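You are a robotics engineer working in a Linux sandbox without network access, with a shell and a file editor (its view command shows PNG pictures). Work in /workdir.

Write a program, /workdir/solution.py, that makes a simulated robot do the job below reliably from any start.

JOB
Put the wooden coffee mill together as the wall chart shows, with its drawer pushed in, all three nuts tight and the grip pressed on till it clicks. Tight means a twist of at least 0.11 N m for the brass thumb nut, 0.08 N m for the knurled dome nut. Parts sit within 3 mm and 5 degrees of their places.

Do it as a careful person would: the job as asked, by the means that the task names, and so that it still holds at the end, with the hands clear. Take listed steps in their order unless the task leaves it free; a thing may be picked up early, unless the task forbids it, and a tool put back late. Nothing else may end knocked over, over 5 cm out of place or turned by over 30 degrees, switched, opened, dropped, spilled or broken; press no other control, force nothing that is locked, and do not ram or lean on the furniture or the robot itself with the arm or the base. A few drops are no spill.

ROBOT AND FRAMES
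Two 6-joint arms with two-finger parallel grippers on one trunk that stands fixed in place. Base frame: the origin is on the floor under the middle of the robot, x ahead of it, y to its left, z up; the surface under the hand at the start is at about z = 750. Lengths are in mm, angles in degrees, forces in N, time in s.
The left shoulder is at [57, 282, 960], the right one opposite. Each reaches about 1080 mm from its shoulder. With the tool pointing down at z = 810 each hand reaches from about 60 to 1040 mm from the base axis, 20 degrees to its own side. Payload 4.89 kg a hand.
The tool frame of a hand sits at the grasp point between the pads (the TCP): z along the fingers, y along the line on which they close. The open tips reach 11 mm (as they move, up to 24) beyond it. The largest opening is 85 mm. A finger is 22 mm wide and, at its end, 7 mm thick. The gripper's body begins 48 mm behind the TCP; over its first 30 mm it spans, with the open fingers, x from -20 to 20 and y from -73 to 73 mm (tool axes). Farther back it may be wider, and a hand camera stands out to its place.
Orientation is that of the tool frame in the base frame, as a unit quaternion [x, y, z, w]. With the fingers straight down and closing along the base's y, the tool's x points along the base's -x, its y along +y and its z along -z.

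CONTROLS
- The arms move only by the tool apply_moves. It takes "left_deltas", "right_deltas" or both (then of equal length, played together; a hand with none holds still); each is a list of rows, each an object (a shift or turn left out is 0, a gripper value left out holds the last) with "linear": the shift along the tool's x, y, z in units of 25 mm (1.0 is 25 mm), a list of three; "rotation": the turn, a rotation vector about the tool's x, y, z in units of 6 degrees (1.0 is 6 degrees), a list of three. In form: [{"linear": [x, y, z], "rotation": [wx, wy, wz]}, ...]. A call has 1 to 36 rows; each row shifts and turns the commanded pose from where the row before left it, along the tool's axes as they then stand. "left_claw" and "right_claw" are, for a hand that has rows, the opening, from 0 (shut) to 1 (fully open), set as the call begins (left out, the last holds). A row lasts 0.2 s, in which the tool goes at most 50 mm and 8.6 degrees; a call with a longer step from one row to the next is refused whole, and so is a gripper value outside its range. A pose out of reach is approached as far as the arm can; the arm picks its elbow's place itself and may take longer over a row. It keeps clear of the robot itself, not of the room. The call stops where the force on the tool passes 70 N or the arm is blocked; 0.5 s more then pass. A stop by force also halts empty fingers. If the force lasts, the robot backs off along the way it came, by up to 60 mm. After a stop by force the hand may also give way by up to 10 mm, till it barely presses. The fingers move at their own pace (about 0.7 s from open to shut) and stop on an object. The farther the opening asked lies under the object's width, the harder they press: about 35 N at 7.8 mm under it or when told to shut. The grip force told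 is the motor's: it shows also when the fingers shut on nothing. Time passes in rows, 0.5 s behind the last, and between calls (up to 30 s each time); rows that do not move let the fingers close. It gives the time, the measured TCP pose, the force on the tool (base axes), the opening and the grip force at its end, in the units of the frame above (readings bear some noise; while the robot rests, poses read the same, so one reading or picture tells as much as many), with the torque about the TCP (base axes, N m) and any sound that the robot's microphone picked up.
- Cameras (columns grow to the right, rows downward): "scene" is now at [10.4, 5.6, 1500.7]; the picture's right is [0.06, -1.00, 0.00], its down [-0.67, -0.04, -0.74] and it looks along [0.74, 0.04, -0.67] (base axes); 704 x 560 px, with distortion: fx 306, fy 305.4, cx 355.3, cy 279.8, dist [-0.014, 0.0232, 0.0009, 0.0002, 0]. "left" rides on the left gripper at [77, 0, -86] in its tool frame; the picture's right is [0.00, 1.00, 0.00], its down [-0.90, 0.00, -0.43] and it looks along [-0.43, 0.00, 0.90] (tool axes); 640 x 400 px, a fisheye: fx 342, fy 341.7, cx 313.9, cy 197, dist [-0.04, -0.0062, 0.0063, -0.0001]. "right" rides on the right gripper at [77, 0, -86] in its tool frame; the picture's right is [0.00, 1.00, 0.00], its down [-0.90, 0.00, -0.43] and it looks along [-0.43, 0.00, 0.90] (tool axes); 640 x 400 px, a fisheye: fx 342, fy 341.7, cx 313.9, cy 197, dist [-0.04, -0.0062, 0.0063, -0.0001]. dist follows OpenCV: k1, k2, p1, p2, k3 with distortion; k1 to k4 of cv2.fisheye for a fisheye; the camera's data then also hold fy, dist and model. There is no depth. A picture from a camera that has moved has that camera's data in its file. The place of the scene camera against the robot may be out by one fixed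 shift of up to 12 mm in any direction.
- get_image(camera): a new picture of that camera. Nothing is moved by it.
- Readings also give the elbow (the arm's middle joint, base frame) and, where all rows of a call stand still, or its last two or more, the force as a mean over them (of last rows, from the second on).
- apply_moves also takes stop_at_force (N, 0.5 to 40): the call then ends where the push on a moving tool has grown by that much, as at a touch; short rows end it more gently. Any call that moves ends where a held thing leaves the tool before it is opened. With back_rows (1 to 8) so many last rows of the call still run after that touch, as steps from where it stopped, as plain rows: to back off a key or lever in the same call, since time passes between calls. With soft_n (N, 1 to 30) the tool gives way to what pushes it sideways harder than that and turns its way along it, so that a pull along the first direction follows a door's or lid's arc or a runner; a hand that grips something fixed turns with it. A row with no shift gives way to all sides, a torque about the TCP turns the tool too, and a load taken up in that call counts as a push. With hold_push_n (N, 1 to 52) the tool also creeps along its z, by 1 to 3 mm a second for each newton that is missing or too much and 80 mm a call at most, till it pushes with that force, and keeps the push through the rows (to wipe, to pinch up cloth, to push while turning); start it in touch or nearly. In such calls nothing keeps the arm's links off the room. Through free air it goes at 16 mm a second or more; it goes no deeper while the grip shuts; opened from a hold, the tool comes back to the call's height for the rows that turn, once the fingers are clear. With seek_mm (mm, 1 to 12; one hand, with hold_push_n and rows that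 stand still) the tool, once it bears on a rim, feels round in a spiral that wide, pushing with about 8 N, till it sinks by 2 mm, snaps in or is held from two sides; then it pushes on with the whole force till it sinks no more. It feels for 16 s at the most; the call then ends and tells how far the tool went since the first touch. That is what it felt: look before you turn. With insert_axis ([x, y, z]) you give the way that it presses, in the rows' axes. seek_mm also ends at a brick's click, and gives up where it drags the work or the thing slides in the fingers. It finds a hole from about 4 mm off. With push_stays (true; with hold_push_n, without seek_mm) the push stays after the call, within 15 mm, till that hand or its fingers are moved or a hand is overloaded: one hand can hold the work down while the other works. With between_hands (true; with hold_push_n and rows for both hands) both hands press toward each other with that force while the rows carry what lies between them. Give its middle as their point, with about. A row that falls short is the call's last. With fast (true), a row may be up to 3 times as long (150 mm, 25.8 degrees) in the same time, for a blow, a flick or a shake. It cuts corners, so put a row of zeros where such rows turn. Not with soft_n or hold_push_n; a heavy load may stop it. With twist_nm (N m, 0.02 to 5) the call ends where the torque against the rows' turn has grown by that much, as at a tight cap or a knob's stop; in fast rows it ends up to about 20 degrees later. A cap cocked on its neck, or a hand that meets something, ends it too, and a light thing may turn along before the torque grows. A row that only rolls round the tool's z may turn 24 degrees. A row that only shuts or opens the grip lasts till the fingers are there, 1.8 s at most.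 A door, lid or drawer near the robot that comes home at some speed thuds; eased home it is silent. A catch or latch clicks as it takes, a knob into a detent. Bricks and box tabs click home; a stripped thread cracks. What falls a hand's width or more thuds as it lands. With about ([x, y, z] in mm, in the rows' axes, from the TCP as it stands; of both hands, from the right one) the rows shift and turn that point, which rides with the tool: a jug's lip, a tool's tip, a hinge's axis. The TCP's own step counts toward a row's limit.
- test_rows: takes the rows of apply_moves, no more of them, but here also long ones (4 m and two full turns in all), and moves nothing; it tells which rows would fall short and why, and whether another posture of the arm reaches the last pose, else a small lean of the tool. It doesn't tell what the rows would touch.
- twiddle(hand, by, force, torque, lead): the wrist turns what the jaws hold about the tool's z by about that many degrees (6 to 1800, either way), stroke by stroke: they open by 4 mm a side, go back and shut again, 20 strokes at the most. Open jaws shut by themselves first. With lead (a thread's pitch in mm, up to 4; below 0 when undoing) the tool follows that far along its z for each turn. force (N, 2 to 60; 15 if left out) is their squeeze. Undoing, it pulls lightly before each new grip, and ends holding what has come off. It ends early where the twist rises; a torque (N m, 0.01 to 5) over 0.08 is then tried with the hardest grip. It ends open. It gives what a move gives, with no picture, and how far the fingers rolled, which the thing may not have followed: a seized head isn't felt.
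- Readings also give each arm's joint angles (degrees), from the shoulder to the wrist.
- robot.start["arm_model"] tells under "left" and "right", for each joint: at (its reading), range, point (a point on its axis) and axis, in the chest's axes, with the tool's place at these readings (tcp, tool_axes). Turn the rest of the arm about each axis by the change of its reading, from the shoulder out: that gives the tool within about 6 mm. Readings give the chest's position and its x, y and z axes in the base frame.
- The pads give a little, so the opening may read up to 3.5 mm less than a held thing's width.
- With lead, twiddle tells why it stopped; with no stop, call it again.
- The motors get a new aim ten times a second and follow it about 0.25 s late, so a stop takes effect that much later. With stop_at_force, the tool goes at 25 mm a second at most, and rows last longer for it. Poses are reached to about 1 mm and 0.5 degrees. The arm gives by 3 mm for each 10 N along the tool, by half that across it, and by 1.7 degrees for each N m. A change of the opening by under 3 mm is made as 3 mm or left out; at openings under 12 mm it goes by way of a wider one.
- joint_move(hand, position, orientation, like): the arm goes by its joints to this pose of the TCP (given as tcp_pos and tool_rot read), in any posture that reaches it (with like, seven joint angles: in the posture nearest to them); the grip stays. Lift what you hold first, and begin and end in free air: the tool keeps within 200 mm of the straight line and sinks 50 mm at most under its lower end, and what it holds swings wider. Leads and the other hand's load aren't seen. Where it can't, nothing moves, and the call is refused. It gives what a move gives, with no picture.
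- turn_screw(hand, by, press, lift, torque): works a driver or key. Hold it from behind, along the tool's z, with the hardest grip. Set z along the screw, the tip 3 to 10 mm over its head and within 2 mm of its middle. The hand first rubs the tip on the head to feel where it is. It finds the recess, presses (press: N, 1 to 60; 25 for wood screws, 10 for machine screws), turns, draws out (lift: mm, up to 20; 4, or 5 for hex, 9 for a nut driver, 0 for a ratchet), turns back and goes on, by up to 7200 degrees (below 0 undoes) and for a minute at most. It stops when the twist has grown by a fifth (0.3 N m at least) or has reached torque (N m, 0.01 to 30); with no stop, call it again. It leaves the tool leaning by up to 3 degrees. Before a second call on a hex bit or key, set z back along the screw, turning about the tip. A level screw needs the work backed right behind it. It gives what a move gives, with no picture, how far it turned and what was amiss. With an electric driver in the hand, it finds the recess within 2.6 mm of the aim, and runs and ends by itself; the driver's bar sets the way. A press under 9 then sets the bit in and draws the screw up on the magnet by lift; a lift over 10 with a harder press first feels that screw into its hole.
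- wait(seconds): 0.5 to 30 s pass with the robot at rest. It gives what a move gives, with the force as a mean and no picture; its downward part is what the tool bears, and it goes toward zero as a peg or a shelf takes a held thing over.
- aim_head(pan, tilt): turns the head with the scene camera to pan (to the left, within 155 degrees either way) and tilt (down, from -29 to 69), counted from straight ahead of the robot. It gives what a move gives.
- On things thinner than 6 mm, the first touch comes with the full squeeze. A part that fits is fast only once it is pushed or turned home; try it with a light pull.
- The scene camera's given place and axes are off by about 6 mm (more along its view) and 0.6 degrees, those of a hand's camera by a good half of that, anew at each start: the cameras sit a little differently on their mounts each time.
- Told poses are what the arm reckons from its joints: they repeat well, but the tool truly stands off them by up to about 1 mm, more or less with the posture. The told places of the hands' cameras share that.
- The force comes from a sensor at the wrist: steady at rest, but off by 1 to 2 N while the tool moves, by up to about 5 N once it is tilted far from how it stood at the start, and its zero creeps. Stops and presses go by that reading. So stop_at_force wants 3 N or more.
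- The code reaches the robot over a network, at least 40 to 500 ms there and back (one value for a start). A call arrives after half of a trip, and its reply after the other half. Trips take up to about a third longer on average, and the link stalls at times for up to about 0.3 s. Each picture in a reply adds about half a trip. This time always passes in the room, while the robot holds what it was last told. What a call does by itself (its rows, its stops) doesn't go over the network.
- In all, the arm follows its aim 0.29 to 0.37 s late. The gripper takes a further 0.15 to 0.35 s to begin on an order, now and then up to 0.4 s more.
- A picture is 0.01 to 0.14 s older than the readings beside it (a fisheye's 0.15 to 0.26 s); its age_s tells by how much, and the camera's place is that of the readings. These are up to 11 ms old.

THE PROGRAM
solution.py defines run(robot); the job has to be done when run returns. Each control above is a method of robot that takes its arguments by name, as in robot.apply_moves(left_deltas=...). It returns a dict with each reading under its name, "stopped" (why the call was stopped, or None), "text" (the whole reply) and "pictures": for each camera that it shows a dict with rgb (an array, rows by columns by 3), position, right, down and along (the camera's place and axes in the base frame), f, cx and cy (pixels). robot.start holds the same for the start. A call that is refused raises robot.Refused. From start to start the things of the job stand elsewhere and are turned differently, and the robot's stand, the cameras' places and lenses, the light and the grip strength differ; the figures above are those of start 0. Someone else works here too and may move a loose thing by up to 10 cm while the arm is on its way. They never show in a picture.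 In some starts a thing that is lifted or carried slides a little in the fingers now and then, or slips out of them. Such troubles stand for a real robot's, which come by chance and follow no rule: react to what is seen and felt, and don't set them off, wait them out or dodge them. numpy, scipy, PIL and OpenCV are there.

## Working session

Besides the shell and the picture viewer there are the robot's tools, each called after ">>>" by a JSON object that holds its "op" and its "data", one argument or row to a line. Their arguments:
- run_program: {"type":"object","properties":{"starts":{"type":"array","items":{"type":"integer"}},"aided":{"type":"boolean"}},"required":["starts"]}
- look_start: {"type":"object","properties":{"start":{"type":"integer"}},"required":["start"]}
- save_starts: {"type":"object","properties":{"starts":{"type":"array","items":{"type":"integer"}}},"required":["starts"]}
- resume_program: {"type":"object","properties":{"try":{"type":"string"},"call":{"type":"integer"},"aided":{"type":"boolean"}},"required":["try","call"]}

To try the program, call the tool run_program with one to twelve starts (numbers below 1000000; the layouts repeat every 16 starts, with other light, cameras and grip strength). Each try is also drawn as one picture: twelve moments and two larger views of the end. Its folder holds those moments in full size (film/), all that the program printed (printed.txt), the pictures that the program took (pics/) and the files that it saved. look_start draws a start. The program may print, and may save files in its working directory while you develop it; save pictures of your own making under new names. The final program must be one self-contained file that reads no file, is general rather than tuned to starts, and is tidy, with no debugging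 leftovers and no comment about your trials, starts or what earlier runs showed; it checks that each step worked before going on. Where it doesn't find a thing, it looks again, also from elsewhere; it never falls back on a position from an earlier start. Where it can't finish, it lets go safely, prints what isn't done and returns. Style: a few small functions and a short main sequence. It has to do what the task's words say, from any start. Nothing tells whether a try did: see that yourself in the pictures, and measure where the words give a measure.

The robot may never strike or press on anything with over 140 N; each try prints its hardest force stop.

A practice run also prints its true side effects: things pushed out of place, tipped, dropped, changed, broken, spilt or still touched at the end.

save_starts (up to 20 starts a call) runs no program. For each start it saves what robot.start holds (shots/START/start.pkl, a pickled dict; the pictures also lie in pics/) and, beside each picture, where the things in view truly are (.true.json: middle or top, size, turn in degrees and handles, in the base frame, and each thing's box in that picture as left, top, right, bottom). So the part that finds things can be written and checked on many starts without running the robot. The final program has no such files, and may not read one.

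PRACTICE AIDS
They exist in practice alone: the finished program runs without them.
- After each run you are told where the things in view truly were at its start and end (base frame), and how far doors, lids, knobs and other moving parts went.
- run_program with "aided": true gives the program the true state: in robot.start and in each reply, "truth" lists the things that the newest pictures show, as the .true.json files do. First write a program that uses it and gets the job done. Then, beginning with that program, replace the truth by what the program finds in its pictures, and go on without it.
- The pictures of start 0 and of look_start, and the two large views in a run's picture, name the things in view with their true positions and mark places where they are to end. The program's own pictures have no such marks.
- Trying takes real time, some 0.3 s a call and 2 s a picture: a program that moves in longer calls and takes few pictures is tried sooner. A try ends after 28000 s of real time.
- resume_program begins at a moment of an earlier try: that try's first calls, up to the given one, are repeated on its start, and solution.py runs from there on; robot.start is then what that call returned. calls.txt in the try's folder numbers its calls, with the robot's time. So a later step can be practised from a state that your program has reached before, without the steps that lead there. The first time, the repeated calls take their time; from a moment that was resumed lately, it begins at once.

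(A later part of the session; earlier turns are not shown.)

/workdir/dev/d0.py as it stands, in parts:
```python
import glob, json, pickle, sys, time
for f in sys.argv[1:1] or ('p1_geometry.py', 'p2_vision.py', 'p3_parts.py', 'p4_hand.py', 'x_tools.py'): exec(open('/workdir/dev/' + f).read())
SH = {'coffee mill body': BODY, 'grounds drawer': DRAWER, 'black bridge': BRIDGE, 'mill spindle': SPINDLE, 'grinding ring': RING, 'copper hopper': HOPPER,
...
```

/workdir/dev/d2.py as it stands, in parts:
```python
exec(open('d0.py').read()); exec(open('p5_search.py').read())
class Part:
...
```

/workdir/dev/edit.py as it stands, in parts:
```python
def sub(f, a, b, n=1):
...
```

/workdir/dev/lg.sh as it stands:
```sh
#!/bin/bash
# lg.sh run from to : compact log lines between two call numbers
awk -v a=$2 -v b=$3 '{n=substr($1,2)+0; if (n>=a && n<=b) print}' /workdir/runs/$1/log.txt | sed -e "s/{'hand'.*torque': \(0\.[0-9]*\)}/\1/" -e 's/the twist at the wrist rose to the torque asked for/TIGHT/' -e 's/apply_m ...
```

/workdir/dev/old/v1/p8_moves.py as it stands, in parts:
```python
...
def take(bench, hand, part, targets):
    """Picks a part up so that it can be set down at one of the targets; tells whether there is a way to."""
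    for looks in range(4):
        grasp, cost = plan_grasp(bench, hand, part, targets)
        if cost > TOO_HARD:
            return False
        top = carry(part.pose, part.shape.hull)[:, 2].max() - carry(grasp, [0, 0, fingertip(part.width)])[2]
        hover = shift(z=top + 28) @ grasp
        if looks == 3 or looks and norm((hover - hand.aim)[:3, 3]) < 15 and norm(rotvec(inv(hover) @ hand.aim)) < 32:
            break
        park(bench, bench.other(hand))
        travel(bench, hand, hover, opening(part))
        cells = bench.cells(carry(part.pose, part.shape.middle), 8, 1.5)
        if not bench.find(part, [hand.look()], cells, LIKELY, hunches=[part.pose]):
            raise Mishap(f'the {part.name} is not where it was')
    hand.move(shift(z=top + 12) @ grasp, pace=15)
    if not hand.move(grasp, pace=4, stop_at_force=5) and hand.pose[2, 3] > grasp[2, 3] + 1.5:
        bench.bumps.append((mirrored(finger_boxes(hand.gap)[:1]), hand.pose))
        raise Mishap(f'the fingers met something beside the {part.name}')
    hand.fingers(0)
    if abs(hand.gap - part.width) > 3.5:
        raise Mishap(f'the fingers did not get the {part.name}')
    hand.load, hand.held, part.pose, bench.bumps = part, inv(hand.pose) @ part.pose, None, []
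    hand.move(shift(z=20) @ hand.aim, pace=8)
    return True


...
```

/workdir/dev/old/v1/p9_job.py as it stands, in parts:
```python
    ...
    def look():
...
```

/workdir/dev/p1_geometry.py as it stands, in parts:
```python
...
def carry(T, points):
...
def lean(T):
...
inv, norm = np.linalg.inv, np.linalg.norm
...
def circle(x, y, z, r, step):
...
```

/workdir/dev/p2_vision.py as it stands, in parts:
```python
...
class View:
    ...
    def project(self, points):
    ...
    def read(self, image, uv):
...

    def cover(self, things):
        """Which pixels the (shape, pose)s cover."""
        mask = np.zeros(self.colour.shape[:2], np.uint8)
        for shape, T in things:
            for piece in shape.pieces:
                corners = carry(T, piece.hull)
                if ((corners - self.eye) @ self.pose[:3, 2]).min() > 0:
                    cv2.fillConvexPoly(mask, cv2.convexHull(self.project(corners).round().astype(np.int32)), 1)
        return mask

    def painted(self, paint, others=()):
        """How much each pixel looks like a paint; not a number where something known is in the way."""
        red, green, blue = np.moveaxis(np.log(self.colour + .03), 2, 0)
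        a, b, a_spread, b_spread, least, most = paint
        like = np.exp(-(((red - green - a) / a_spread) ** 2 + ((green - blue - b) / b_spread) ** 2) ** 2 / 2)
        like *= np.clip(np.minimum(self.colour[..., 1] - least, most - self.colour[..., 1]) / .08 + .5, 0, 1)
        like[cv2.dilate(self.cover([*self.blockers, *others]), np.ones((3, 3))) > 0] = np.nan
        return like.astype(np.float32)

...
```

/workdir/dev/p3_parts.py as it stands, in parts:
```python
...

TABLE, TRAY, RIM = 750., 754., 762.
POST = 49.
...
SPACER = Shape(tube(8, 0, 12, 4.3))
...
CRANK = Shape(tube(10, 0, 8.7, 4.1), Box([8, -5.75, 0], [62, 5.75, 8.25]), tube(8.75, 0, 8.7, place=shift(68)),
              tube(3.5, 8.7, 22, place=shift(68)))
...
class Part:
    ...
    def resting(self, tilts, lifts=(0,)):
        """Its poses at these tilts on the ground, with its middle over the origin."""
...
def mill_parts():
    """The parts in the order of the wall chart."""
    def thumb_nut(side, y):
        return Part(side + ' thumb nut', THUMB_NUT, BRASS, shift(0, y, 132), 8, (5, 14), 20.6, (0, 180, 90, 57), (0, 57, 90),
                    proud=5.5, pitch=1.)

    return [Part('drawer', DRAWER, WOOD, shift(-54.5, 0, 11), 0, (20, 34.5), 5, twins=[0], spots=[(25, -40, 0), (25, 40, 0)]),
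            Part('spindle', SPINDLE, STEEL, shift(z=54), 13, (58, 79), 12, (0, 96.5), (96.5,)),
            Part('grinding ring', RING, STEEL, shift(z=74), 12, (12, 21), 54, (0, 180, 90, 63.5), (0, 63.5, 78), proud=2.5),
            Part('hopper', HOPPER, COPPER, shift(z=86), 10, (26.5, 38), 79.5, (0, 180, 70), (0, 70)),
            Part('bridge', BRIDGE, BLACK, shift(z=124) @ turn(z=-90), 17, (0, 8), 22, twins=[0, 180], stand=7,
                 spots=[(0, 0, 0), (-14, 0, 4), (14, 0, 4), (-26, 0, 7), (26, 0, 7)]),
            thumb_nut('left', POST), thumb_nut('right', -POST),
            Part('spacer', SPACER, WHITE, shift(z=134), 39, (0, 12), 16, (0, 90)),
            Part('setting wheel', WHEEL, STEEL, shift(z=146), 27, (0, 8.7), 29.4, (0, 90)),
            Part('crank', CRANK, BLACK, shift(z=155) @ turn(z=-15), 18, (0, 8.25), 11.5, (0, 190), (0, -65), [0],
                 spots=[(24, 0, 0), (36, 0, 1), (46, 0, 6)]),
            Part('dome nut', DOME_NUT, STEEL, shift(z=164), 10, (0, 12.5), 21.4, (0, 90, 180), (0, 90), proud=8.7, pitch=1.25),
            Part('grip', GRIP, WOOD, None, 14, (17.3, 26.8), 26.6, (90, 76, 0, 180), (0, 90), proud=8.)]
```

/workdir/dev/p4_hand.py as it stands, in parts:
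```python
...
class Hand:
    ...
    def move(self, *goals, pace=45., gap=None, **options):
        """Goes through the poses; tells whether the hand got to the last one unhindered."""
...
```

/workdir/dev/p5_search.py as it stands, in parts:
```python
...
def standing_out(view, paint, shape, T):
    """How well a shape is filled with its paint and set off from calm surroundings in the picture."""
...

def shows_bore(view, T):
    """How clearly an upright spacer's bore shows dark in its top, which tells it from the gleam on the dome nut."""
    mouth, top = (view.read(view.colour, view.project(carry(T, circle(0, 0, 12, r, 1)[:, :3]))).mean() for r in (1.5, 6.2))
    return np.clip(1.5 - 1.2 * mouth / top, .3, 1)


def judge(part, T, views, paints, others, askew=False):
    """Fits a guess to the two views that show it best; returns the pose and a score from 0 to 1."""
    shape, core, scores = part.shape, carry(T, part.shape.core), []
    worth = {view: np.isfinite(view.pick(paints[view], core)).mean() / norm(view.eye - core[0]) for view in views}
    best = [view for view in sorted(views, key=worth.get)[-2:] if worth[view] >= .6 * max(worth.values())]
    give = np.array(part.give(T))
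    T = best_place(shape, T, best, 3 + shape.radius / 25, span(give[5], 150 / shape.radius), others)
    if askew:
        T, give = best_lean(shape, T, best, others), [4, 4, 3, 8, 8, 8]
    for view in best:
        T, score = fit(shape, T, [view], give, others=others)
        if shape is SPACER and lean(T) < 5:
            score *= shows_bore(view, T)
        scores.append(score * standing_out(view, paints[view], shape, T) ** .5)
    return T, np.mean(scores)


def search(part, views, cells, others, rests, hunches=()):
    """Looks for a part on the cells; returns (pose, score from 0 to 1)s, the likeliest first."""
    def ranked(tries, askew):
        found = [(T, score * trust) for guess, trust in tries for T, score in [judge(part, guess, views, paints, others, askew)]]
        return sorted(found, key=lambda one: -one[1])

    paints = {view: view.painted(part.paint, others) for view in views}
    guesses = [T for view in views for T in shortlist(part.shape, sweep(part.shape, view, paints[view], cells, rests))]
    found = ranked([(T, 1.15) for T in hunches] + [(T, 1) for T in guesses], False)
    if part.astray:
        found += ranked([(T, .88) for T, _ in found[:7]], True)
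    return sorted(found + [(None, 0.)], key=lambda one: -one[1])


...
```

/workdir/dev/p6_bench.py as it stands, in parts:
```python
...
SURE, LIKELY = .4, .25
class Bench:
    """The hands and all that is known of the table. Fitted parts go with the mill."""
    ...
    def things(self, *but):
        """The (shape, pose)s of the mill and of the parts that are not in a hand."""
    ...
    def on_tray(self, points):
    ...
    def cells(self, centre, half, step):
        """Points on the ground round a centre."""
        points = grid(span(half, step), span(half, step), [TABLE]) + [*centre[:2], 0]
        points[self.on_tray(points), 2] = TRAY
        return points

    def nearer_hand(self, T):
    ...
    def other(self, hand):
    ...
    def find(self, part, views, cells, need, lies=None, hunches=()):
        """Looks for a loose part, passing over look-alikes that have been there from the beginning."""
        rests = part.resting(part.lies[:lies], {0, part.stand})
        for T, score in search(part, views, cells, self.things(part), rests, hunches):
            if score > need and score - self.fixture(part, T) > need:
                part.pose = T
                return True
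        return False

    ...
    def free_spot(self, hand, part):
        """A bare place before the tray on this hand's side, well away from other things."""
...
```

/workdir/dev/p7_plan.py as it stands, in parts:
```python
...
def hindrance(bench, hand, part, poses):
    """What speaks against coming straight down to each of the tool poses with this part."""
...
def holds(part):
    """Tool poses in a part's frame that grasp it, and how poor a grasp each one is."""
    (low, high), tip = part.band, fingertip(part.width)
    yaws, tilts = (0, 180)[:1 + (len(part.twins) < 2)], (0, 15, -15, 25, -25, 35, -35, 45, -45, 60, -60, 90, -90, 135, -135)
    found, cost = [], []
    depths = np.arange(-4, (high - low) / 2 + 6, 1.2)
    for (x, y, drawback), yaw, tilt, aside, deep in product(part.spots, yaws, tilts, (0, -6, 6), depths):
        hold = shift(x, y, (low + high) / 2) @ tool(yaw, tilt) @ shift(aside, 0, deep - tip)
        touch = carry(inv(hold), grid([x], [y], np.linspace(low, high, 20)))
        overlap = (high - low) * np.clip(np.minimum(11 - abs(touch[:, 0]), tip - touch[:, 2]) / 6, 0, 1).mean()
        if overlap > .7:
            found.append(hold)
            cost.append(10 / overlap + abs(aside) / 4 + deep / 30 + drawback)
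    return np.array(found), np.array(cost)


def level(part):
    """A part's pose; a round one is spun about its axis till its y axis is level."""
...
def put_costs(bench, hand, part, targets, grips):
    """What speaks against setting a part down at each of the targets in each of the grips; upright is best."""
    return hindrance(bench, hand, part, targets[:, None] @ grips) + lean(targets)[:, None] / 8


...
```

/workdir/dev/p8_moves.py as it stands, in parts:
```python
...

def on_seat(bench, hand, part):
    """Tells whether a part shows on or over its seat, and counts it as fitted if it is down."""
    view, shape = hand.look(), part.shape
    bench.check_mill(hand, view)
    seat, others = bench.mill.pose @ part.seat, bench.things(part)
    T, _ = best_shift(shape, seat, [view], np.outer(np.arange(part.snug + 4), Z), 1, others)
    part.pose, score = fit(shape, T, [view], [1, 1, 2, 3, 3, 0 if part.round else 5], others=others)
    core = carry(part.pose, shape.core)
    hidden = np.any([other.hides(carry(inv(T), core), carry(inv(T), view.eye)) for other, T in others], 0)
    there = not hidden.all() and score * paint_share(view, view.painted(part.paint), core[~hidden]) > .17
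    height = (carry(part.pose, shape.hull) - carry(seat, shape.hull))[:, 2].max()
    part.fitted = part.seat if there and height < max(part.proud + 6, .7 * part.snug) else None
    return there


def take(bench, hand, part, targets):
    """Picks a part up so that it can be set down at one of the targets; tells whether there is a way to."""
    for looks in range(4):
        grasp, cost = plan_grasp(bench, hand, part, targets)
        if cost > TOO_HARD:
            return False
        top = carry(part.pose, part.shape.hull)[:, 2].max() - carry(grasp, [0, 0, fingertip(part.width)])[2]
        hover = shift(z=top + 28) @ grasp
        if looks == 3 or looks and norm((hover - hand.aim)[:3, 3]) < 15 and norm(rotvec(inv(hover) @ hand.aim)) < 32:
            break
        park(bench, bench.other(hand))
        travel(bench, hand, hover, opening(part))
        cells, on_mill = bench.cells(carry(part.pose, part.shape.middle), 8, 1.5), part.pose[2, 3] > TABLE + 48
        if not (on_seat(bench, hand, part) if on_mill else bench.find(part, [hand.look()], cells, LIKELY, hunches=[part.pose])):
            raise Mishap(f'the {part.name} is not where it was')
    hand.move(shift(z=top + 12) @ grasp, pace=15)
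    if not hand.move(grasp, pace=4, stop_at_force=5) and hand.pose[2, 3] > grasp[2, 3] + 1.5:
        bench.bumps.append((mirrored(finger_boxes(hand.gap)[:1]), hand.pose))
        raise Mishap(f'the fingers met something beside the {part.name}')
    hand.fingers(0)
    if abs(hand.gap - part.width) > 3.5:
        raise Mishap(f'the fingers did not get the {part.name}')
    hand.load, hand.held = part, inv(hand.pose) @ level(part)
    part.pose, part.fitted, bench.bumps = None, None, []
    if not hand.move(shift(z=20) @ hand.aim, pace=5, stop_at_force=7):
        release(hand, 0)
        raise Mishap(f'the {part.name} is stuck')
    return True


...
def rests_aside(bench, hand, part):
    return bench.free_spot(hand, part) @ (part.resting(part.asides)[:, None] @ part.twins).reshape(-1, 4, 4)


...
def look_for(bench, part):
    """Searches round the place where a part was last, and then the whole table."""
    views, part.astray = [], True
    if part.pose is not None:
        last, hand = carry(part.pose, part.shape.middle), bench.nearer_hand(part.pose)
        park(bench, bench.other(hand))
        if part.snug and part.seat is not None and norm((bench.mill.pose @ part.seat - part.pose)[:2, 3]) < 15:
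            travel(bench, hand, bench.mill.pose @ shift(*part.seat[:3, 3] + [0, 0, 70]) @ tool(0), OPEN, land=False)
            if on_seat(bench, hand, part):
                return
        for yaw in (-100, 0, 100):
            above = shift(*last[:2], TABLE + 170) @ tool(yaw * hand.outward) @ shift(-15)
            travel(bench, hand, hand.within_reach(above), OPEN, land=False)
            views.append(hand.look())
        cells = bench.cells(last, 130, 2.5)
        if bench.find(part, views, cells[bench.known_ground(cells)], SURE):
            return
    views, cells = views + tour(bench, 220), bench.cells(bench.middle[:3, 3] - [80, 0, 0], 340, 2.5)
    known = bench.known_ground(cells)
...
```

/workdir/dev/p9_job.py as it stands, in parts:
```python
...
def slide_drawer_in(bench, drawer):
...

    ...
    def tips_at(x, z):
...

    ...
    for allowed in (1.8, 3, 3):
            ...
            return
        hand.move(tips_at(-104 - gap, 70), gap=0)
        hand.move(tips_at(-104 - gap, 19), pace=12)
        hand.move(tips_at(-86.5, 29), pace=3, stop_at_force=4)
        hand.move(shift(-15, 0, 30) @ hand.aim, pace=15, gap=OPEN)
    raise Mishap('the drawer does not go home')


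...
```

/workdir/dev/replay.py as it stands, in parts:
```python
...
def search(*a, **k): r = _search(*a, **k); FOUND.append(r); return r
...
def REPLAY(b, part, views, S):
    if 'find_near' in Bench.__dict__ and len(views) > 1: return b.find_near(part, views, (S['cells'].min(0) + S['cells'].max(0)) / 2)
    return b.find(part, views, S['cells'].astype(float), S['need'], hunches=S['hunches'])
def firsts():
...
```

```bash
cd /workdir/dev; ./lg.sh 030_start210 1040 1310 170 | grep -v saf | head -70
```

```text
#1045 t3004 load grip True [0.74, 0.76] shift [-0.5 -0.3 0.4] turn [-0. 0. -0.] gap 26.4 ERR [ 0.3 0.3 -0.3] lean 1 (true z764.0 yaw 69.0 tilt 1)
#1048 t3011 aside [578. -89. 814.] y1 t-45
#1048 t3011 plan grip right 1.7 [564. -87. 787.] y45 t0 tips [-0. -0. 12.9]
#1052 t3019 find grip True need 0.25 [0.62, 0.54, 0.33, 0.27] [562.9 -88.7 750. ][ 0. 0. 180.] ERR [-0.2 0.3 0.5] (true z750.0 yaw 69.0 tilt 0)
#1052 t3019 plan grip right 1.6 [563. -89. 787.] y45 t0 tips [-0. -0. 12.9]
#1058 t3035 {'right_claw': 0.3835294117647059} [654.5 -17.6 984.5] F [ 1. -0.2 -0.4] | heard: thud
#1058 t3035 DROP grip row 7 of 13 [654.5 -17.6 984.5]
#1059 t3038 MISHAP the grip slipped out of the fingers | last fit 0.42
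#1067 t3055 find grip True need 0.4 [0.6, 0.6, 0.59, 0.56] [572.2 -34.5 763.3][ 31.8 87.1 -31. ] ERR [ 0.8 -0.1 -0.1] lean 91 (true z746.0 yaw -129.0 tilt 90)
#1067 t3055 plan grip right 8.1 [600. -58. 777.] y-40 t-46 tips [ 2.3 -0. 19.8]
#1070 t3066 find grip True need 0.25 [0.62, 0.53, 0.53, 0.47] [571.4 -34.5 762.5][ 31.8 86.2 -31.5] ERR [-0. -0.2 -0.7] lean 90 (true z746.0 yaw -129.0 tilt 90)
#1070 t3066 plan grip right 8.0 [599. -58. 777.] y-40 t-45 tips [ 2.3 -0. 19.8]
#1076 t3082 load grip True [0.66, 0.46] shift [-0.1 -1.2 -0.1] turn [-0. 0. 0.] gap 26.4 ERR [0.5 0.5 0.2] lean 1 (true z765.0 yaw 25.0 tilt 0)
#1079 t3091 aside [555. -98. 822.] y45 t45
#1079 t3091 plan grip right 1.6 [564. -87. 787.] y45 t0 tips [ 0. 0. 12.9]
#1083 t3098 find grip True need 0.25 [0.62, 0.54, 0.32, 0.31] [565. -88.2 750. ][ 0. 0. 45.] ERR [0.1 0.8 0.5] (true z750.0 yaw 25.0 tilt 0)
#1083 t3098 plan grip right 1.6 [565. -88. 787.] y45 t0 tips [ 0. 0. 12.9]
#1088 t3112 DROP grip row 0 of 13 [597.5 -62.4 844.1]
#1089 t3114 MISHAP the grip slipped out of the fingers | last fit 0.40
#1097 t3131 find grip True need 0.4 [0.52, 0.52, 0.52, 0.46] [555.8 -69.9 783. ][ 0. 180. 0.] ERR [-0.3 0.1 0.5] lean 180 (true z750.0 yaw 68.0 tilt 180)
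#1097 t3131 plan grip right inf [573. -70. 778.] y0 t-45 tips [-0.3 0. 21.8]
#1097 t3131 plan grip right 20.6 [571. -70. 776.] y0 t-45 tips [ 1.4 0. 23.5]
#1101 t3143 find grip True need 0.25 [0.61, 0.53, 0.52, 0.52] [555.5 -69.3 783. ][ 0. 180. 0.] ERR [-0.5 0.7 0.5] lean 180 (true z750.0 yaw 68.0 tilt 180)
#1101 t3143 plan grip right 20.3 [571. -69. 776.] y0 t-45 tips [ 1.4 0. 23.5]
#1107 t3160 load grip True [0.79, 0.46] shift [-0.8 -0.7 0.6] turn [-0. 0.5 -0. ] gap 26.4 ERR [ 0.3 0.2 -0.3] lean 91 (true z761.0 yaw 131.0 tilt 90)
#1110 t3167 aside [555. -94. 813.] y41 t44
#1110 t3167 plan grip right 17.5 [570. -82. 780.] y40 t-30 tips [ 3.9 -0. 12.9]
#1114 t3175 find grip True need 0.25 [0.67, 0.58, 0.57, 0.32] [551.9 -98.1 763.2][-32.1 87.4 31.3] ERR [ 0.5 0.6 -0.3] lean 92 (true z746.0 yaw 131.0 tilt 90)
#1114 t3175 plan grip right inf [569. -83. 786.] y40 t-2 tips [ 0.8 -0. 22. ]
#1114 t3175 plan grip right 12.9 [569. -83. 780.] y40 t-2 tips [ 6.8 -0. 22. ]
#1118 t3183 find grip True need 0.25 [0.7, 0.6, 0.58, 0.36] [552.4 -98. 761.5][-31.2 84.2 32.2] ERR [ 0.9 0.7 -1.1] lean 88 (true z746.0 yaw 131.0 tilt 90)
#1118 t3183 plan grip right 12.9 [569. -84. 779.] y41 t2 tips [ 6.8 -0. 22. ]
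#1124 t3197 load grip True [0.7, 0.57] shift [-0. -0. -0.3] turn [-0. 0.6 -0. ] gap 26.4 ERR [ 0.8 1.4 -0.6] lean 90 (true z761.0 yaw 129.0 tilt 91)
#1127 t3205 aside [568. -83. 814.] y40 t1
#1127 t3205 plan grip right 17.5 [570. -82. 780.] y40 t-30 tips [ 3.9 -0. 12.9]
#1131 t3211 find grip True need 0.25 [0.7, 0.61, 0.56, 0.33] [550.6 -98.8 763.6][-32.2 88.1 31. ] ERR [ 0.2 -0.2 -0.1] lean 92 (true z746.0 yaw 130.0 tilt 90)
#1131 t3211 plan grip right inf [568. -84. 786.] y40 t-2 tips [ 0.8 -0. 22.1]
#1131 t3211 plan grip right 12.9 [568. -84. 780.] y40 t-2 tips [ 6.8 -0. 22.1]
#1135 t3220 find grip True need 0.25 [0.64, 0.55, 0.54, 0.36] [550.4 -97.6 762.1][-30.6 85. 31.2] ERR [ 0.2 0.9 -0.6] lean 89 (true z746.0 yaw 130.0 tilt 90)
#1135 t3220 plan grip right 12.9 [567. -84. 780.] y40 t1 tips [ 6.8 -0. 22. ]
#1141 t3233 load grip True [0.7, 0.58] shift [-0.1 0.4 -0.5] turn [0. 0.1 0. ] gap 26.4 ERR [ 1.4 1. -0.4] lean 89 (true z761.0 yaw 130.0 tilt 90)
#1144 t3240 aside [568. -85. 815.] y40 t1
#1144 t3240 MISHAP the grip could not be turned the right way up | last fit 0.58
#1152 t3259 find grip True need 0.4 [0.61, 0.61, 0.61, 0.6] [550.4 -96.3 761.2][-28.9 83.3 30.7] ERR [ 0.3 1.9 -1. ] lean 87 (true z746.0 yaw 130.0 tilt 90)
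#1152 t3259 plan grip right 13.0 [574. -78. 779.] y38 t-27 tips [ 4.8 -0. 19.3]
#1155 t3270 find grip True need 0.25 [0.71, 0.59, 0.57, 0.56] [551.1 -98. 762.1][-30.3 87.8 29.8] ERR [ 1.1 0.2 -1.4] lean 91 (true z746.0 yaw 130.0 tilt 90)
#1155 t3270 plan grip right inf [569. -84. 785.] y38 t-1 tips [ 0.8 -0. 22. ]
#1155 t3270 plan grip right 12.9 [569. -84. 779.] y38 t-1 tips [ 6.8 -0. 22.1]
#1159 t3278 find grip True need 0.25 [0.71, 0.6, 0.6, 0.57] [551.9 -97.1 760.7][-29.7 84. 31.2] ERR [ 1.7 1.3 -1.6] lean 88 (true z746.0 yaw 130.0 tilt 90)
#1159 t3278 plan grip right 12.9 [568. -84. 779.] y39 t2 tips [ 6.8 -0. 22.1]
#1165 t3292 load grip True [0.7, 0.59] shift [-0.4 -0.3 -0.5] turn [0. 0.2 0. ] gap 26.4 ERR [ 1.1 1. -1.5] lean 89 (true z762.0 yaw 130.0 tilt 92)
#1168 t3300 aside [568. -84. 813.] y40 t1
#1168 t3300 plan grip right 17.5 [570. -82. 780.] y40 t-30 tips [ 3.9 -0. 12.9]
#1172 t3306 find grip True need 0.25 [0.68, 0.59, 0.53, 0.31] [550.4 -99. 763.5][-32. 88.3 30.7] ERR [ 1.1 0.6 -0.3] lean 92 (true z746.0 yaw 130.0 tilt 90)
#1172 t3306 plan grip right inf [568. -84. 786.] y40 t-2 tips [ 0.8 -0. 22.1]
#1172 t3306 plan grip right 12.9 [568. -84. 780.] y40 t-2 tips [ 6.8 -0. 22.1]
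#1176 t3314 find grip True need 0.25 [0.66, 0.56, 0.51, 0.36] [551. -98.5 762. ][-31.2 85.5 31.5] ERR [ 1.6 1.2 -0.9] lean 90 (true z746.0 yaw 130.0 tilt 90)
#1176 t3314 plan grip right 12.8 [568. -84. 779.] y40 t0 tips [ 6.8 -0. 22.1]
#1182 t3328 load grip True [0.73, 0.57] shift [ 0.1 0.1 -0.5] turn [-0. -0. -0.] gap 26.4 ERR [ 0.6 1.1 -0.8] lean 89 (true z762.0 yaw 130.0 tilt 90)
#1185 t3336 aside [569. -84. 813.] y40 t1
#1185 t3336 plan grip right 17.5 [570. -82. 780.] y40 t-30 tips [ 3.9 -0. 12.9]
#1189 t3342 find grip True need 0.25 [0.61, 0.53, 0.51, 0.3] [551.9 -99.1 763.6][-33.5 87.4 32.4] ERR [ 0.2 -0. -0. ] lean 92 (true z746.0 yaw 130.0 tilt 90)
#1189 t3342 plan grip right inf [569. -84. 786.] y42 t-2 tips [ 0.8 -0. 22. ]
#1189 t3342 plan grip right 12.9 [569. -84. 780.] y42 t-2 tips [ 6.8 -0. 22.1]
#1193 t3350 find grip True need 0.25 [0.67, 0.59, 0.58, 0.35] [551.5 -97.7 762.4][-31.1 85.2 31.5] ERR [ 0.1 0.9 -0.5] lean 89 (true z746.0 yaw 130.0 tilt 90)
#1193 t3350 plan grip right 12.9 [568. -84. 780.] y40 t1 tips [ 6.8 -0. 22. ]
#1199 t3363 load grip True [0.74, 0.57] shift [-0.3 -0.4 -0.3] turn [0. 0.4 0. ] gap 26.4 ERR [0.6 0.8 0.6] lean 90 (true z762.0 yaw 130.0 tilt 90)
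#1202 t3371 aside [569. -84. 815.] y40 t1
#1202 t3371 MISHAP the grip could not be turned the right way up | last fit 0.57
#1210 t3389 find grip True need 0.4 [0.63, 0.63, 0.63, 0.62] [550.6 -97.3 761.3][-29. 83.6 30.6] ERR [-0.5 0.9 -0.9] lean 87 (true z746.0 yaw 130.0 tilt 90)
```

```bash
cd /workdir/runs; for r in 025* 026* 030_start109 030_start110; do echo $r $(awk '/STEP press_grip/,0' $r/log.txt | grep -E "plan grip|MISHAP|aside|lower" | sed -e 's/^#[0-9]* t[0-9]* *//' -e 's/  */ /g' -e 's/| last.*//' -e 's/plan grip //' -e 's/ F \[.*//' | cut -c1-75 | tr '\n' ';' | cut -c1-520); done
```

```text
025_start82
025_start83 right 9.7 [ 613. -158. 778.] y-140 t30 tips [ 5.9 -0. 18.7];right 13.3 [ 612. -159. 778.] y40 t-30 tips [ 4.8 -0. 19.3];right 11.9 [ 614. -158. 779.] y39 t-28 tips [ 3.8 -0. 19.9];MISHAP the grip slipped out of the fingers ;right 11.9 [ 607. -162. 779.] y40 t-32 tips [ 4.8 0. 19.3];right 11.8 [ 608. -163. 779.] y39 t-29 tips [ 4.8 -0. 19.3];lower True [677. -9. 944.] y45 t62 off [-0.2 -1.1 -1.7];
025_start84 right 14.7 [ 725. -221. 789.] y117 t-18 tips [ 1.7 0. 21. ];right 1.8 [ 726. -226. 791.] y45 t0 tips [ 0. 0. 12.9];right 1.7 [ 726. -227. 791.] y45 t0 tips [ 0. 0. 12.9];lower True [ 683. -102. 950.] y44 t-0 off [ 0.1 0.4 -1.9];
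025_start88 right inf [ 774. -185. 789.] y106 t-7 tips [ 0.8 0. 22.1];right inf [ 774. -185. 789.] y106 t-7 tips [ 0.8 0. 22.1];right 6.6 [ 780. -184. 787.] y104 t-7 tips [ 1.9 0.5 22.1];right 4.3 [ 773. -186. 788.] y109 t-3 tips [ 2. -0. 22.];right 9.4 [ 668. -205. 779.] y40 t-45 tips [ 1.4 -0. 20.6];right 8.1 [ 669. -207. 777.] y40 t-44 tips [ 3.1 -0. 18.9];lower True [718. -60. 949.] y42 t45 off [ 0.2 -0.1 -1.3];
025_start91 right 7.2 [ 488. -229. 777.] y40 t45 tips [ 3.1 0. 18.9];right 7.5 [ 489. -229. 777.] y39 t45 tips [ 2.3 0. 19.8];MISHAP the grip slipped out of the fingers ;MISHAP the grip is nowhere to be seen ;MISHAP the grip is nowhere to be seen ;MISHAP the grip is nowhere to be seen ;MISHAP the grip is nowhere to be seen ;MISHAP the grip is nowhere to be seen ;MISHAP giving up on the grip ;
025_start92 right 7.4 [ 639. -180. 777.] y40 t45 tips [ 3.1 -0. 18.9];right 7.3 [ 639. -179. 777.] y39 t43 tips [ 3.1 -0. 18.9];lower True [725. 11. 950.] y115 t-44 off [ 0.5 0.1 -3. ];
025_start93 right 12.3 [ 745. -119. 783.] y-29 t-28 tips [ 4.8 -0. 19.2];right 12.2 [ 745. -119. 782.] y-29 t-32 tips [ 4.8 -0. 19.2];lower True [675. -13. 944.] y46 t60 off [ 0. 0.7 -1.6];
025_start94 right 9.5 [ 754. -218. 781.] y-17 t-43 tips [ 3.1 -0. 18.9];right 12.2 [ 750. -217. 782.] y-17 t-33 tips [ 4.8 -0. 19.3];lower True [ 690. -107. 944.] y33 t60 off [-0.6 0.3 -1.4];
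026_start101 right 8.1 [ 642. -233. 779.] y2 t33 tips [ 3.8 -0. 19.8];right 7.8 [ 646. -233. 779.] y1 t31 tips [ 3.8 -0. 19.8];MISHAP the grip slipped out of the fingers ;right 7.6 [ 501. -349. 776.] y43 t-45 tips [ 3.1 0. 18.9];right 6.7 [ 503. -346. 776.] y45 t-51 tips [ 1.8 0. 19.4];lower True [ 676. -109. 953.] y44 t36 off [-0.1 0.5 -0.7];
026_start102 right inf [ 723. -259. 790.] y118 t0 tips [ 0.8 -0. 22. ];right inf [ 723. -259. 790.] y118 t0 tips [ 0.8 -0. 22. ];right 3.0 [ 723. -259. 788.] y118 t0 tips [ 3.2 -0. 22. ];right 4.1 [ 723. -258. 789.] y118 t-3 tips [ 2. 0. 22.];right 11.1 [ 611. -302. 783.] y-140 t30 tips [ 0.8 -0. 14.7];right 11.8 [ 619. -297. 777.] y39 t-45 tips [ 2.3 -0. 19.8];right 8.4 [ 620. -296. 776.] y38 t-45 tips [ 2.3 -0. 19.8];lower True [ 675. -153. 950.] y45 t46 off [ 0.1 0.2 -1.3];
026_start103 right 18.1 [ 742. -216. 790.] y-62 t-24 tips [-1.3 0. 15.9];right 19.1 [ 748. -214. 788.] y-61 t-25 tips [-1.2 0.3 15.9];lower True [ 675. -116. 940.] y46 t61 off [ 0.5 0.4 -1.4];
026_start105 right 7.4 [ 537. -131. 777.] y40 t45 tips [ 3.1 0. 18.9];right 7.6 [ 542. -127. 778.] y40 t30 tips [ 4.8 0. 19.2];lower True [620. 62. 943.] y118 t-59 off [ 0.1 -0. -2.7];
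026_start107
026_start82 right 17.2 [ 716. -176. 790.] y23 t14 tips [ 1.7 -0. 21.1];right 17.1 [ 715. -176. 790.] y20 t15 tips [ 1.7 0. 21. ];lower True [708. 22. 947.] y122 t-59 off [-0.8 -0.2 -1.9];
026_start96 right 20.5 [ 732. -129. 786.] y116 t42 tips [-1.9 0.5 15.5];right 21.6 [ 729. -124. 787.] y117 t31 tips [-0.2 0.1 15.3];lower False [675. 66. 939.] y113 t-60 off [ 1.7 -0.7 5.9];lower True [699. 33. 934.] y-59 t-62 off [ 1.7 0.1 -1.4];MISHAP the right hand did not get to its place ;
026_start97 right 7.4 [ 639. -279. 777.] y40 t45 tips [ 3.1 0. 18.9];right 7.4 [ 643. -276. 779.] y41 t30 tips [ 4.8 -0. 19.3];lower True [729. -84. 943.] y105 t-59 off [-0.1 -0.6 -1.1];
030_start109 right 12.7 [ 745. -120. 783.] y-31 t-29 tips [ 4.8 -0. 19.2];right 12.5 [ 746. -120. 782.] y-30 t-33 tips [ 4.8 -0. 19.3];lower True [675. -12. 944.] y45 t60 off [-0.2 -1.2 -0.9];
030_start110 right 10.3 [ 753. -218. 781.] y-18 t-45 tips [ 3.1 0. 18.9];right 10.9 [ 745. -216. 781.] y-18 t-46 tips [ 1.4 0. 12.2];lower True [ 678. -112. 942.] y47 t45 off [ 0.3 -0. -3.2];
```

```bash
cd /workdir/dev; mkdir -p old/v6; cp p*.py x_*.py old/v6/; cat edit.py; cat > /tmp/e1.py <<'E'
exec(open('/workdir/dev/edit.py').read())
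sub('p2_vision.py', '''    def cover(self, things):
        """Which pixels the (shape, pose)s cover."""''', '''    def cover(self, things, level=0.):
        """Which pixels the (shape, pose)s cover, with those of their pieces that rise above a level."""''')
sub('p2_vision.py', '''                if ((corners - self.eye) @ self.pose[:3, 2]).min() > 0:''', '''                if corners[:, 2].max() > level and ((corners - self.eye) @ self.pose[:3, 2]).min() > 0:''')
sub('p2_vision.py', '''    def painted(self, paint, others=()):''', '''    def painted(self, paint, others=(), level=0.):''')
sub('p2_vision.py', '''self.cover([*self.blockers, *others]), np.ones''', '''self.cover([*self.blockers, *others], level), np.ones''')
sub('p3_parts.py', 'TABLE, TRAY, RIM = 750., 754., 762.', 'TABLE, TRAY, RIM, PLATE = 750., 754., 762., 835.7')
sub('p3_parts.py', '21.4, (0, 90, 180), (0, 90)', '21.4, (0, 90), (0, 90)')
sub('p5_search.py', '''def shows_bore(view, T):
    """How clearly an upright spacer's bore shows dark in its top, which tells it from the gleam on the dome nut."""
    mouth, top = (view.read(view.colour, view.project(carry(T, circle(0, 0, 12, r, 1)[:, :3]))).mean() for r in (1.5, 6.2))
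    return np.clip(1.5 - 1.2 * mouth / top, .3, 1)
''', '''def telltale(view, shape, T):
    """Marks down an upright spacer with no dark bore, as that is the dome nut, and an upturned crank whose pin gleams."""
    def shade(x, z, r):
        return view.read(view.colour, view.project(carry(T, circle(x, 0, z, r, 1)[:, :3]))).mean()

    if shape is SPACER and lean(T) < 5:
        return np.clip(1.5 - 1.2 * shade(0, 12, 1.5) / shade(0, 12, 6.2), .3, 1)
    if shape is CRANK and lean(T) > 90:
        return np.clip(1.6 - .5 * shade(68, 0, 2) / shade(40, 0, 2), .5, 1)
    return 1


def buried(shape, T, others):
    """Tells whether a pose lies inside other things."""
    return any(other.holds(carry(inv(pose) @ T, shape.core)).mean() > .25 for other, pose in others)
''')
sub('p5_search.py', '''        if shape is SPACER and lean(T) < 5:
            score *= shows_bore(view, T)
        scores.append(score * standing_out(view, paints[view], shape, T) ** .5)''', '''        scores.append(score * telltale(view, shape, T) * standing_out(view, paints[view], shape, T) ** .5)''')
sub('p5_search.py', '''    """Looks for a part on the cells; returns (pose, score from 0 to 1)s, the likeliest first."""''', '''    """Looks for a part on the cells; returns (pose, score from 0 to 1)s, the likeliest first.

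    One that has gone astray may also lie askew, or on top of something flat."""''')
sub('p5_search.py', '''    paints = {view: view.painted(part.paint, others) for view in views}
    guesses''', '''    paints = {view: view.painted(part.paint, others, part.astray * (cells[:, 2].max() + 10)) for view in views}
    guesses''')
sub('p5_search.py', '''        found += ranked([(T, .88) for T, _ in found[:7]], True)
''', '''        found += ranked([(T, .88) for T, _ in found[:7]], True)
        found = [(T, score) for T, score in found if not buried(part.shape, T, others)]
''')
sub('p6_bench.py', '''        """Points on the ground round a centre."""''', '''        """Points round a centre where a part can lie: on the table, the trays or the mill's top plate."""''')
sub('p6_bench.py', '''        points[self.on_tray(points), 2] = TRAY
''', '''        points[self.on_tray(points), 2] = TRAY
        points[(abs(carry(inv(self.mill.pose), points)[:, :2]) < 60).all(1), 2] = PLATE
''')
sub('p6_bench.py', '''        rests = part.resting(part.lies[:lies], {0, part.stand})
        for T, score in search(part, views, cells, self.things(part), rests, hunches):
''', '''        rests, low = part.resting(part.lies[:lies], {0, part.stand}), cells[:, 2] < PLATE
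        found = [one for some in (cells[low], cells[~low]) if len(some)
                 for one in search(part, views, some, self.things(part), rests, hunches)]
        for T, score in sorted(found, key=lambda one: -one[1]):
''')
sub('p7_plan.py', '90, -90, 135, -135)', '90, -90, 120, -120, 135, -135)')
sub('p7_plan.py', '''    return hindrance(bench, hand, part, targets[:, None] @ grips) + lean(targets)[:, None] / 8
''', '''    batches = np.array_split(targets, len(targets) * len(grips) // 30000 + 1)
    return np.vstack([hindrance(bench, hand, part, some[:, None] @ grips) for some in batches]) + lean(targets)[:, None] / 8
''')
sub('p8_moves.py', '''def on_seat(bench, hand, part):''', '''def near_seat(bench, part):
    return part.snug and part.seat is not None and lean(part.pose) < 20 and norm((bench.mill.pose @ part.seat - part.pose)[:2, 3]) < 15


def on_seat(bench, hand, part):''')
sub('p8_moves.py', '''    core = carry(part.pose, shape.core)
    hidden''', '''    core = carry(part.pose, shape.core[np.argsort(shape.core[:, 2])[-14:]])
    hidden''')
sub('p8_moves.py', '''        cells, on_mill = bench.cells(carry(part.pose, part.shape.middle), 8, 1.5), part.pose[2, 3] > TABLE + 48
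        if not (on_seat(bench, hand, part) if on_mill else bench.find(part, [hand.look()], cells, LIKELY, hunches=[part.pose])):
''', '''        cells = bench.cells(carry(part.pose, part.shape.middle), 8, 1.5)
        if not (on_seat(bench, hand, part) if near_seat(bench, part) else
                bench.find(part, [hand.look()], cells, LIKELY, hunches=[part.pose])):
''')
sub('p8_moves.py', '''        if part.snug and part.seat is not None and norm((bench.mill.pose @ part.seat - part.pose)[:2, 3]) < 15:
''', '''        if near_seat(bench, part):
''')
sub('p8_moves.py', '''    return bench.free_spot(hand, part) @ (part.resting(part.asides)[:, None] @ part.twins).reshape(-1, 4, 4)
''', '''    """Poses on a free spot. A part that lies has its top towards the robot, where there is room to right it."""
    rests = part.resting(part.asides)
    rests = rests[rests[:, 0, 2] < .01 - .5 * norm(rests[:, :2, 2], axis=1)]
    return bench.free_spot(hand, part) @ (rests[:, None] @ part.twins).reshape(-1, 4, 4)
''')
sub('p9_job.py', '''        hand.move(tips_at(-104 - gap, 19), pace=12)
''', '''        hand.move(tips_at(-104 - gap, 19), pace=12)
        if gap > 15:
            hand.move(tips_at(-93 - gap, 19), tips_at(-82 - gap, 27), pace=1.5)
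''')
E
python3 /tmp/e1.py && export OMP_NUM_THREADS=1 OPENBLAS_NUM_THREADS=1 && time python3 replay.py /tmp/r1.txt firsts; diff <(cut -d'|' -f1 /tmp/r0.txt) <(cut -d'|' -f1 /tmp/r1.txt) | grep '^>' | cut -c3-12 | while read a b; do grep -E "^$a +$b " /tmp/r1.txt; done; grep -c " ok " /tmp/r0.txt /tmp/r1.txt; grep -v " ok " /tmp/r1.txt
```

```text
def sub(f, a, b, n=1):
    s=open('/workdir/dev/'+f).read(); assert s.count(a)>=1, (f,a); open('/workdir/dev/'+f,'w').write(s.replace(a,b) if n==0 else s.replace(a,b,n))
/tmp/r0.txt:29
/tmp/r1.txt:30
210  217 hopper   v3 none true [256 107  19] tilt   0 | 0.00:None/-1 | 0s
210  276 bridge   v3 none true [37 41 90] tilt   0 | 0.27:[ 2 39 -65]/30 0.27:[ 95 -116 -76]/27 0.27:[ 95 -118 -80]/26 | 9s
210  501 thumb    v3 none true [  1  10 104] tilt  94 | 0.00:None/-1 | 0s
210  696 spacer   v3 none true [-11 -51  92] tilt   0 | 0.25:[ 74 -22 -84]/89 0.25:[ 27 -58 -84]/99 0.25:[ 41 -17 -84]/89 | 6s
211  461 hopper   v3 none true [ 36 -35 116] tilt  24 | 0.35:[ 54 -56 -81]/70 0.28:[ 59 -33 -81]/77 0.26:[ 48 -40 -81]/70 | 12s
211  638 bridge   v3 none true [-32  11  97] tilt 167 | 0.19:[ 148 -134 -60]/30 0.19:[ 78 69 -86]/0 0.18:[ 83 69 -93]/0 | 8s
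212  226 hopper   v3 none true [101 -29  19] tilt   0 | 0.43:[1 1 0]/0 0.43:[1 1 0]/0 0.43:[1 1 0]/0 | 7s
212  295 bridge   v3 none true [41 46 90] tilt   0 | 0.27:[ 20 12 -79]/0 0.27:[ -2  5 -65]/7 0.26:[-64 22 -64]/21 | 10s
213  491 bridge   v3 none true [48 46 90] tilt   0 | 0.39:[ -7  3 -58]/12 0.23:[ -3  6 -53]/22 0.23:[ 10 -16 -56]/21 | 7s
213  647 thumb    v3 none true [-200   88    7] tilt 180 | 0.00:None/-1 | 0s
real	3m22.562s
user	6m38.691s
sys	0m1.327s
```

```bash
cd /workdir/dev; python3 - <<'E'
exec(open('edit.py').read())
sub('replay.py', """    if 'find_near' in Bench.__dict__ and len(views) > 1: return b.find_near(part, views, (S['cells'].min(0) + S['cells'].max(0)) / 2)
    return b.find(part, views, S['cells'].astype(float), S['need'], hunches=S['hunches'])""", """    cells = S['cells'].astype(float); cells[(abs(carry(inv(b.mill.pose), cells)[:, :2]) < 60).all(1), 2] = PLATE
    return b.find(part, views, cells, S['need'], hunches=S['hunches'])""")
E
export OMP_NUM_THREADS=1 OPENBLAS_NUM_THREADS=1; time python3 replay.py /tmp/r1.txt firsts; grep -c " ok " /tmp/r0.txt /tmp/r1.txt; grep -E "^(210  (276|696|877|501)|211  (461|638)|212  295|213  491)" /tmp/r1.txt; echo; grep -v " ok " /tmp/r1.txt | cut -c1-30
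```

```text
/tmp/r0.txt:29
/tmp/r1.txt:34
210  276 bridge   v3 ok   true [37 41 90] tilt   0 | 0.67:[1 0 0]/0 0.67:[1 0 0]/0 0.67:[1 0 0]/0 | 17s
210  501 thumb    v3 none true [  1  10 104] tilt  94 | 0.00:None/-1 0.00:None/-1 | 0s
210  696 spacer   v3 ok   true [-11 -51  92] tilt   0 | 0.55:[-1 -1 0]/0 0.55:[-1 -1 0]/0 0.49:[-1 -1 2]/5 | 11s
210  877 crank    v3 ok   true [ 113 -122   20] tilt   6 | 0.50:[ 0 -2 -5]/0 0.50:[ 0 -2 -5]/0 0.50:[ 0 -2 -5]/0 | 15s
211  461 hopper   v3 none true [ 36 -35 116] tilt  24 | 0.39:[ 0 -2 -1]/25 0.38:[ 0 -2 -1]/25 0.36:[ 0 -2 -1]/23 | 28s
211  638 bridge   v3 BAD  true [-32  11  97] tilt 167 | 0.40:[ 1 2 -7]/0 0.40:[ 1 2 -7]/0 0.39:[ 2 1 -7]/0 | 18s
212  295 bridge   v3 ok   true [41 46 90] tilt   0 | 0.58:[ 0 -1 0]/0 0.58:[ 0 -1 0]/0 0.58:[ 0 -1 0]/0 | 18s
213  491 bridge   v3 ok   true [48 46 90] tilt   0 | 0.67:[0 0 0]/0 0.67:[0 0 0]/0 0.67:[0 0 0]/0 | 15s

210  217 hopper   v3 none true
210  501 thumb    v3 none true
211  461 hopper   v3 none true
211  638 bridge   v3 BAD  true
212  226 hopper   v3 none true
213  647 thumb    v3 none true
real	5m57.446s
user	11m29.922s
sys	0m1.495s
```

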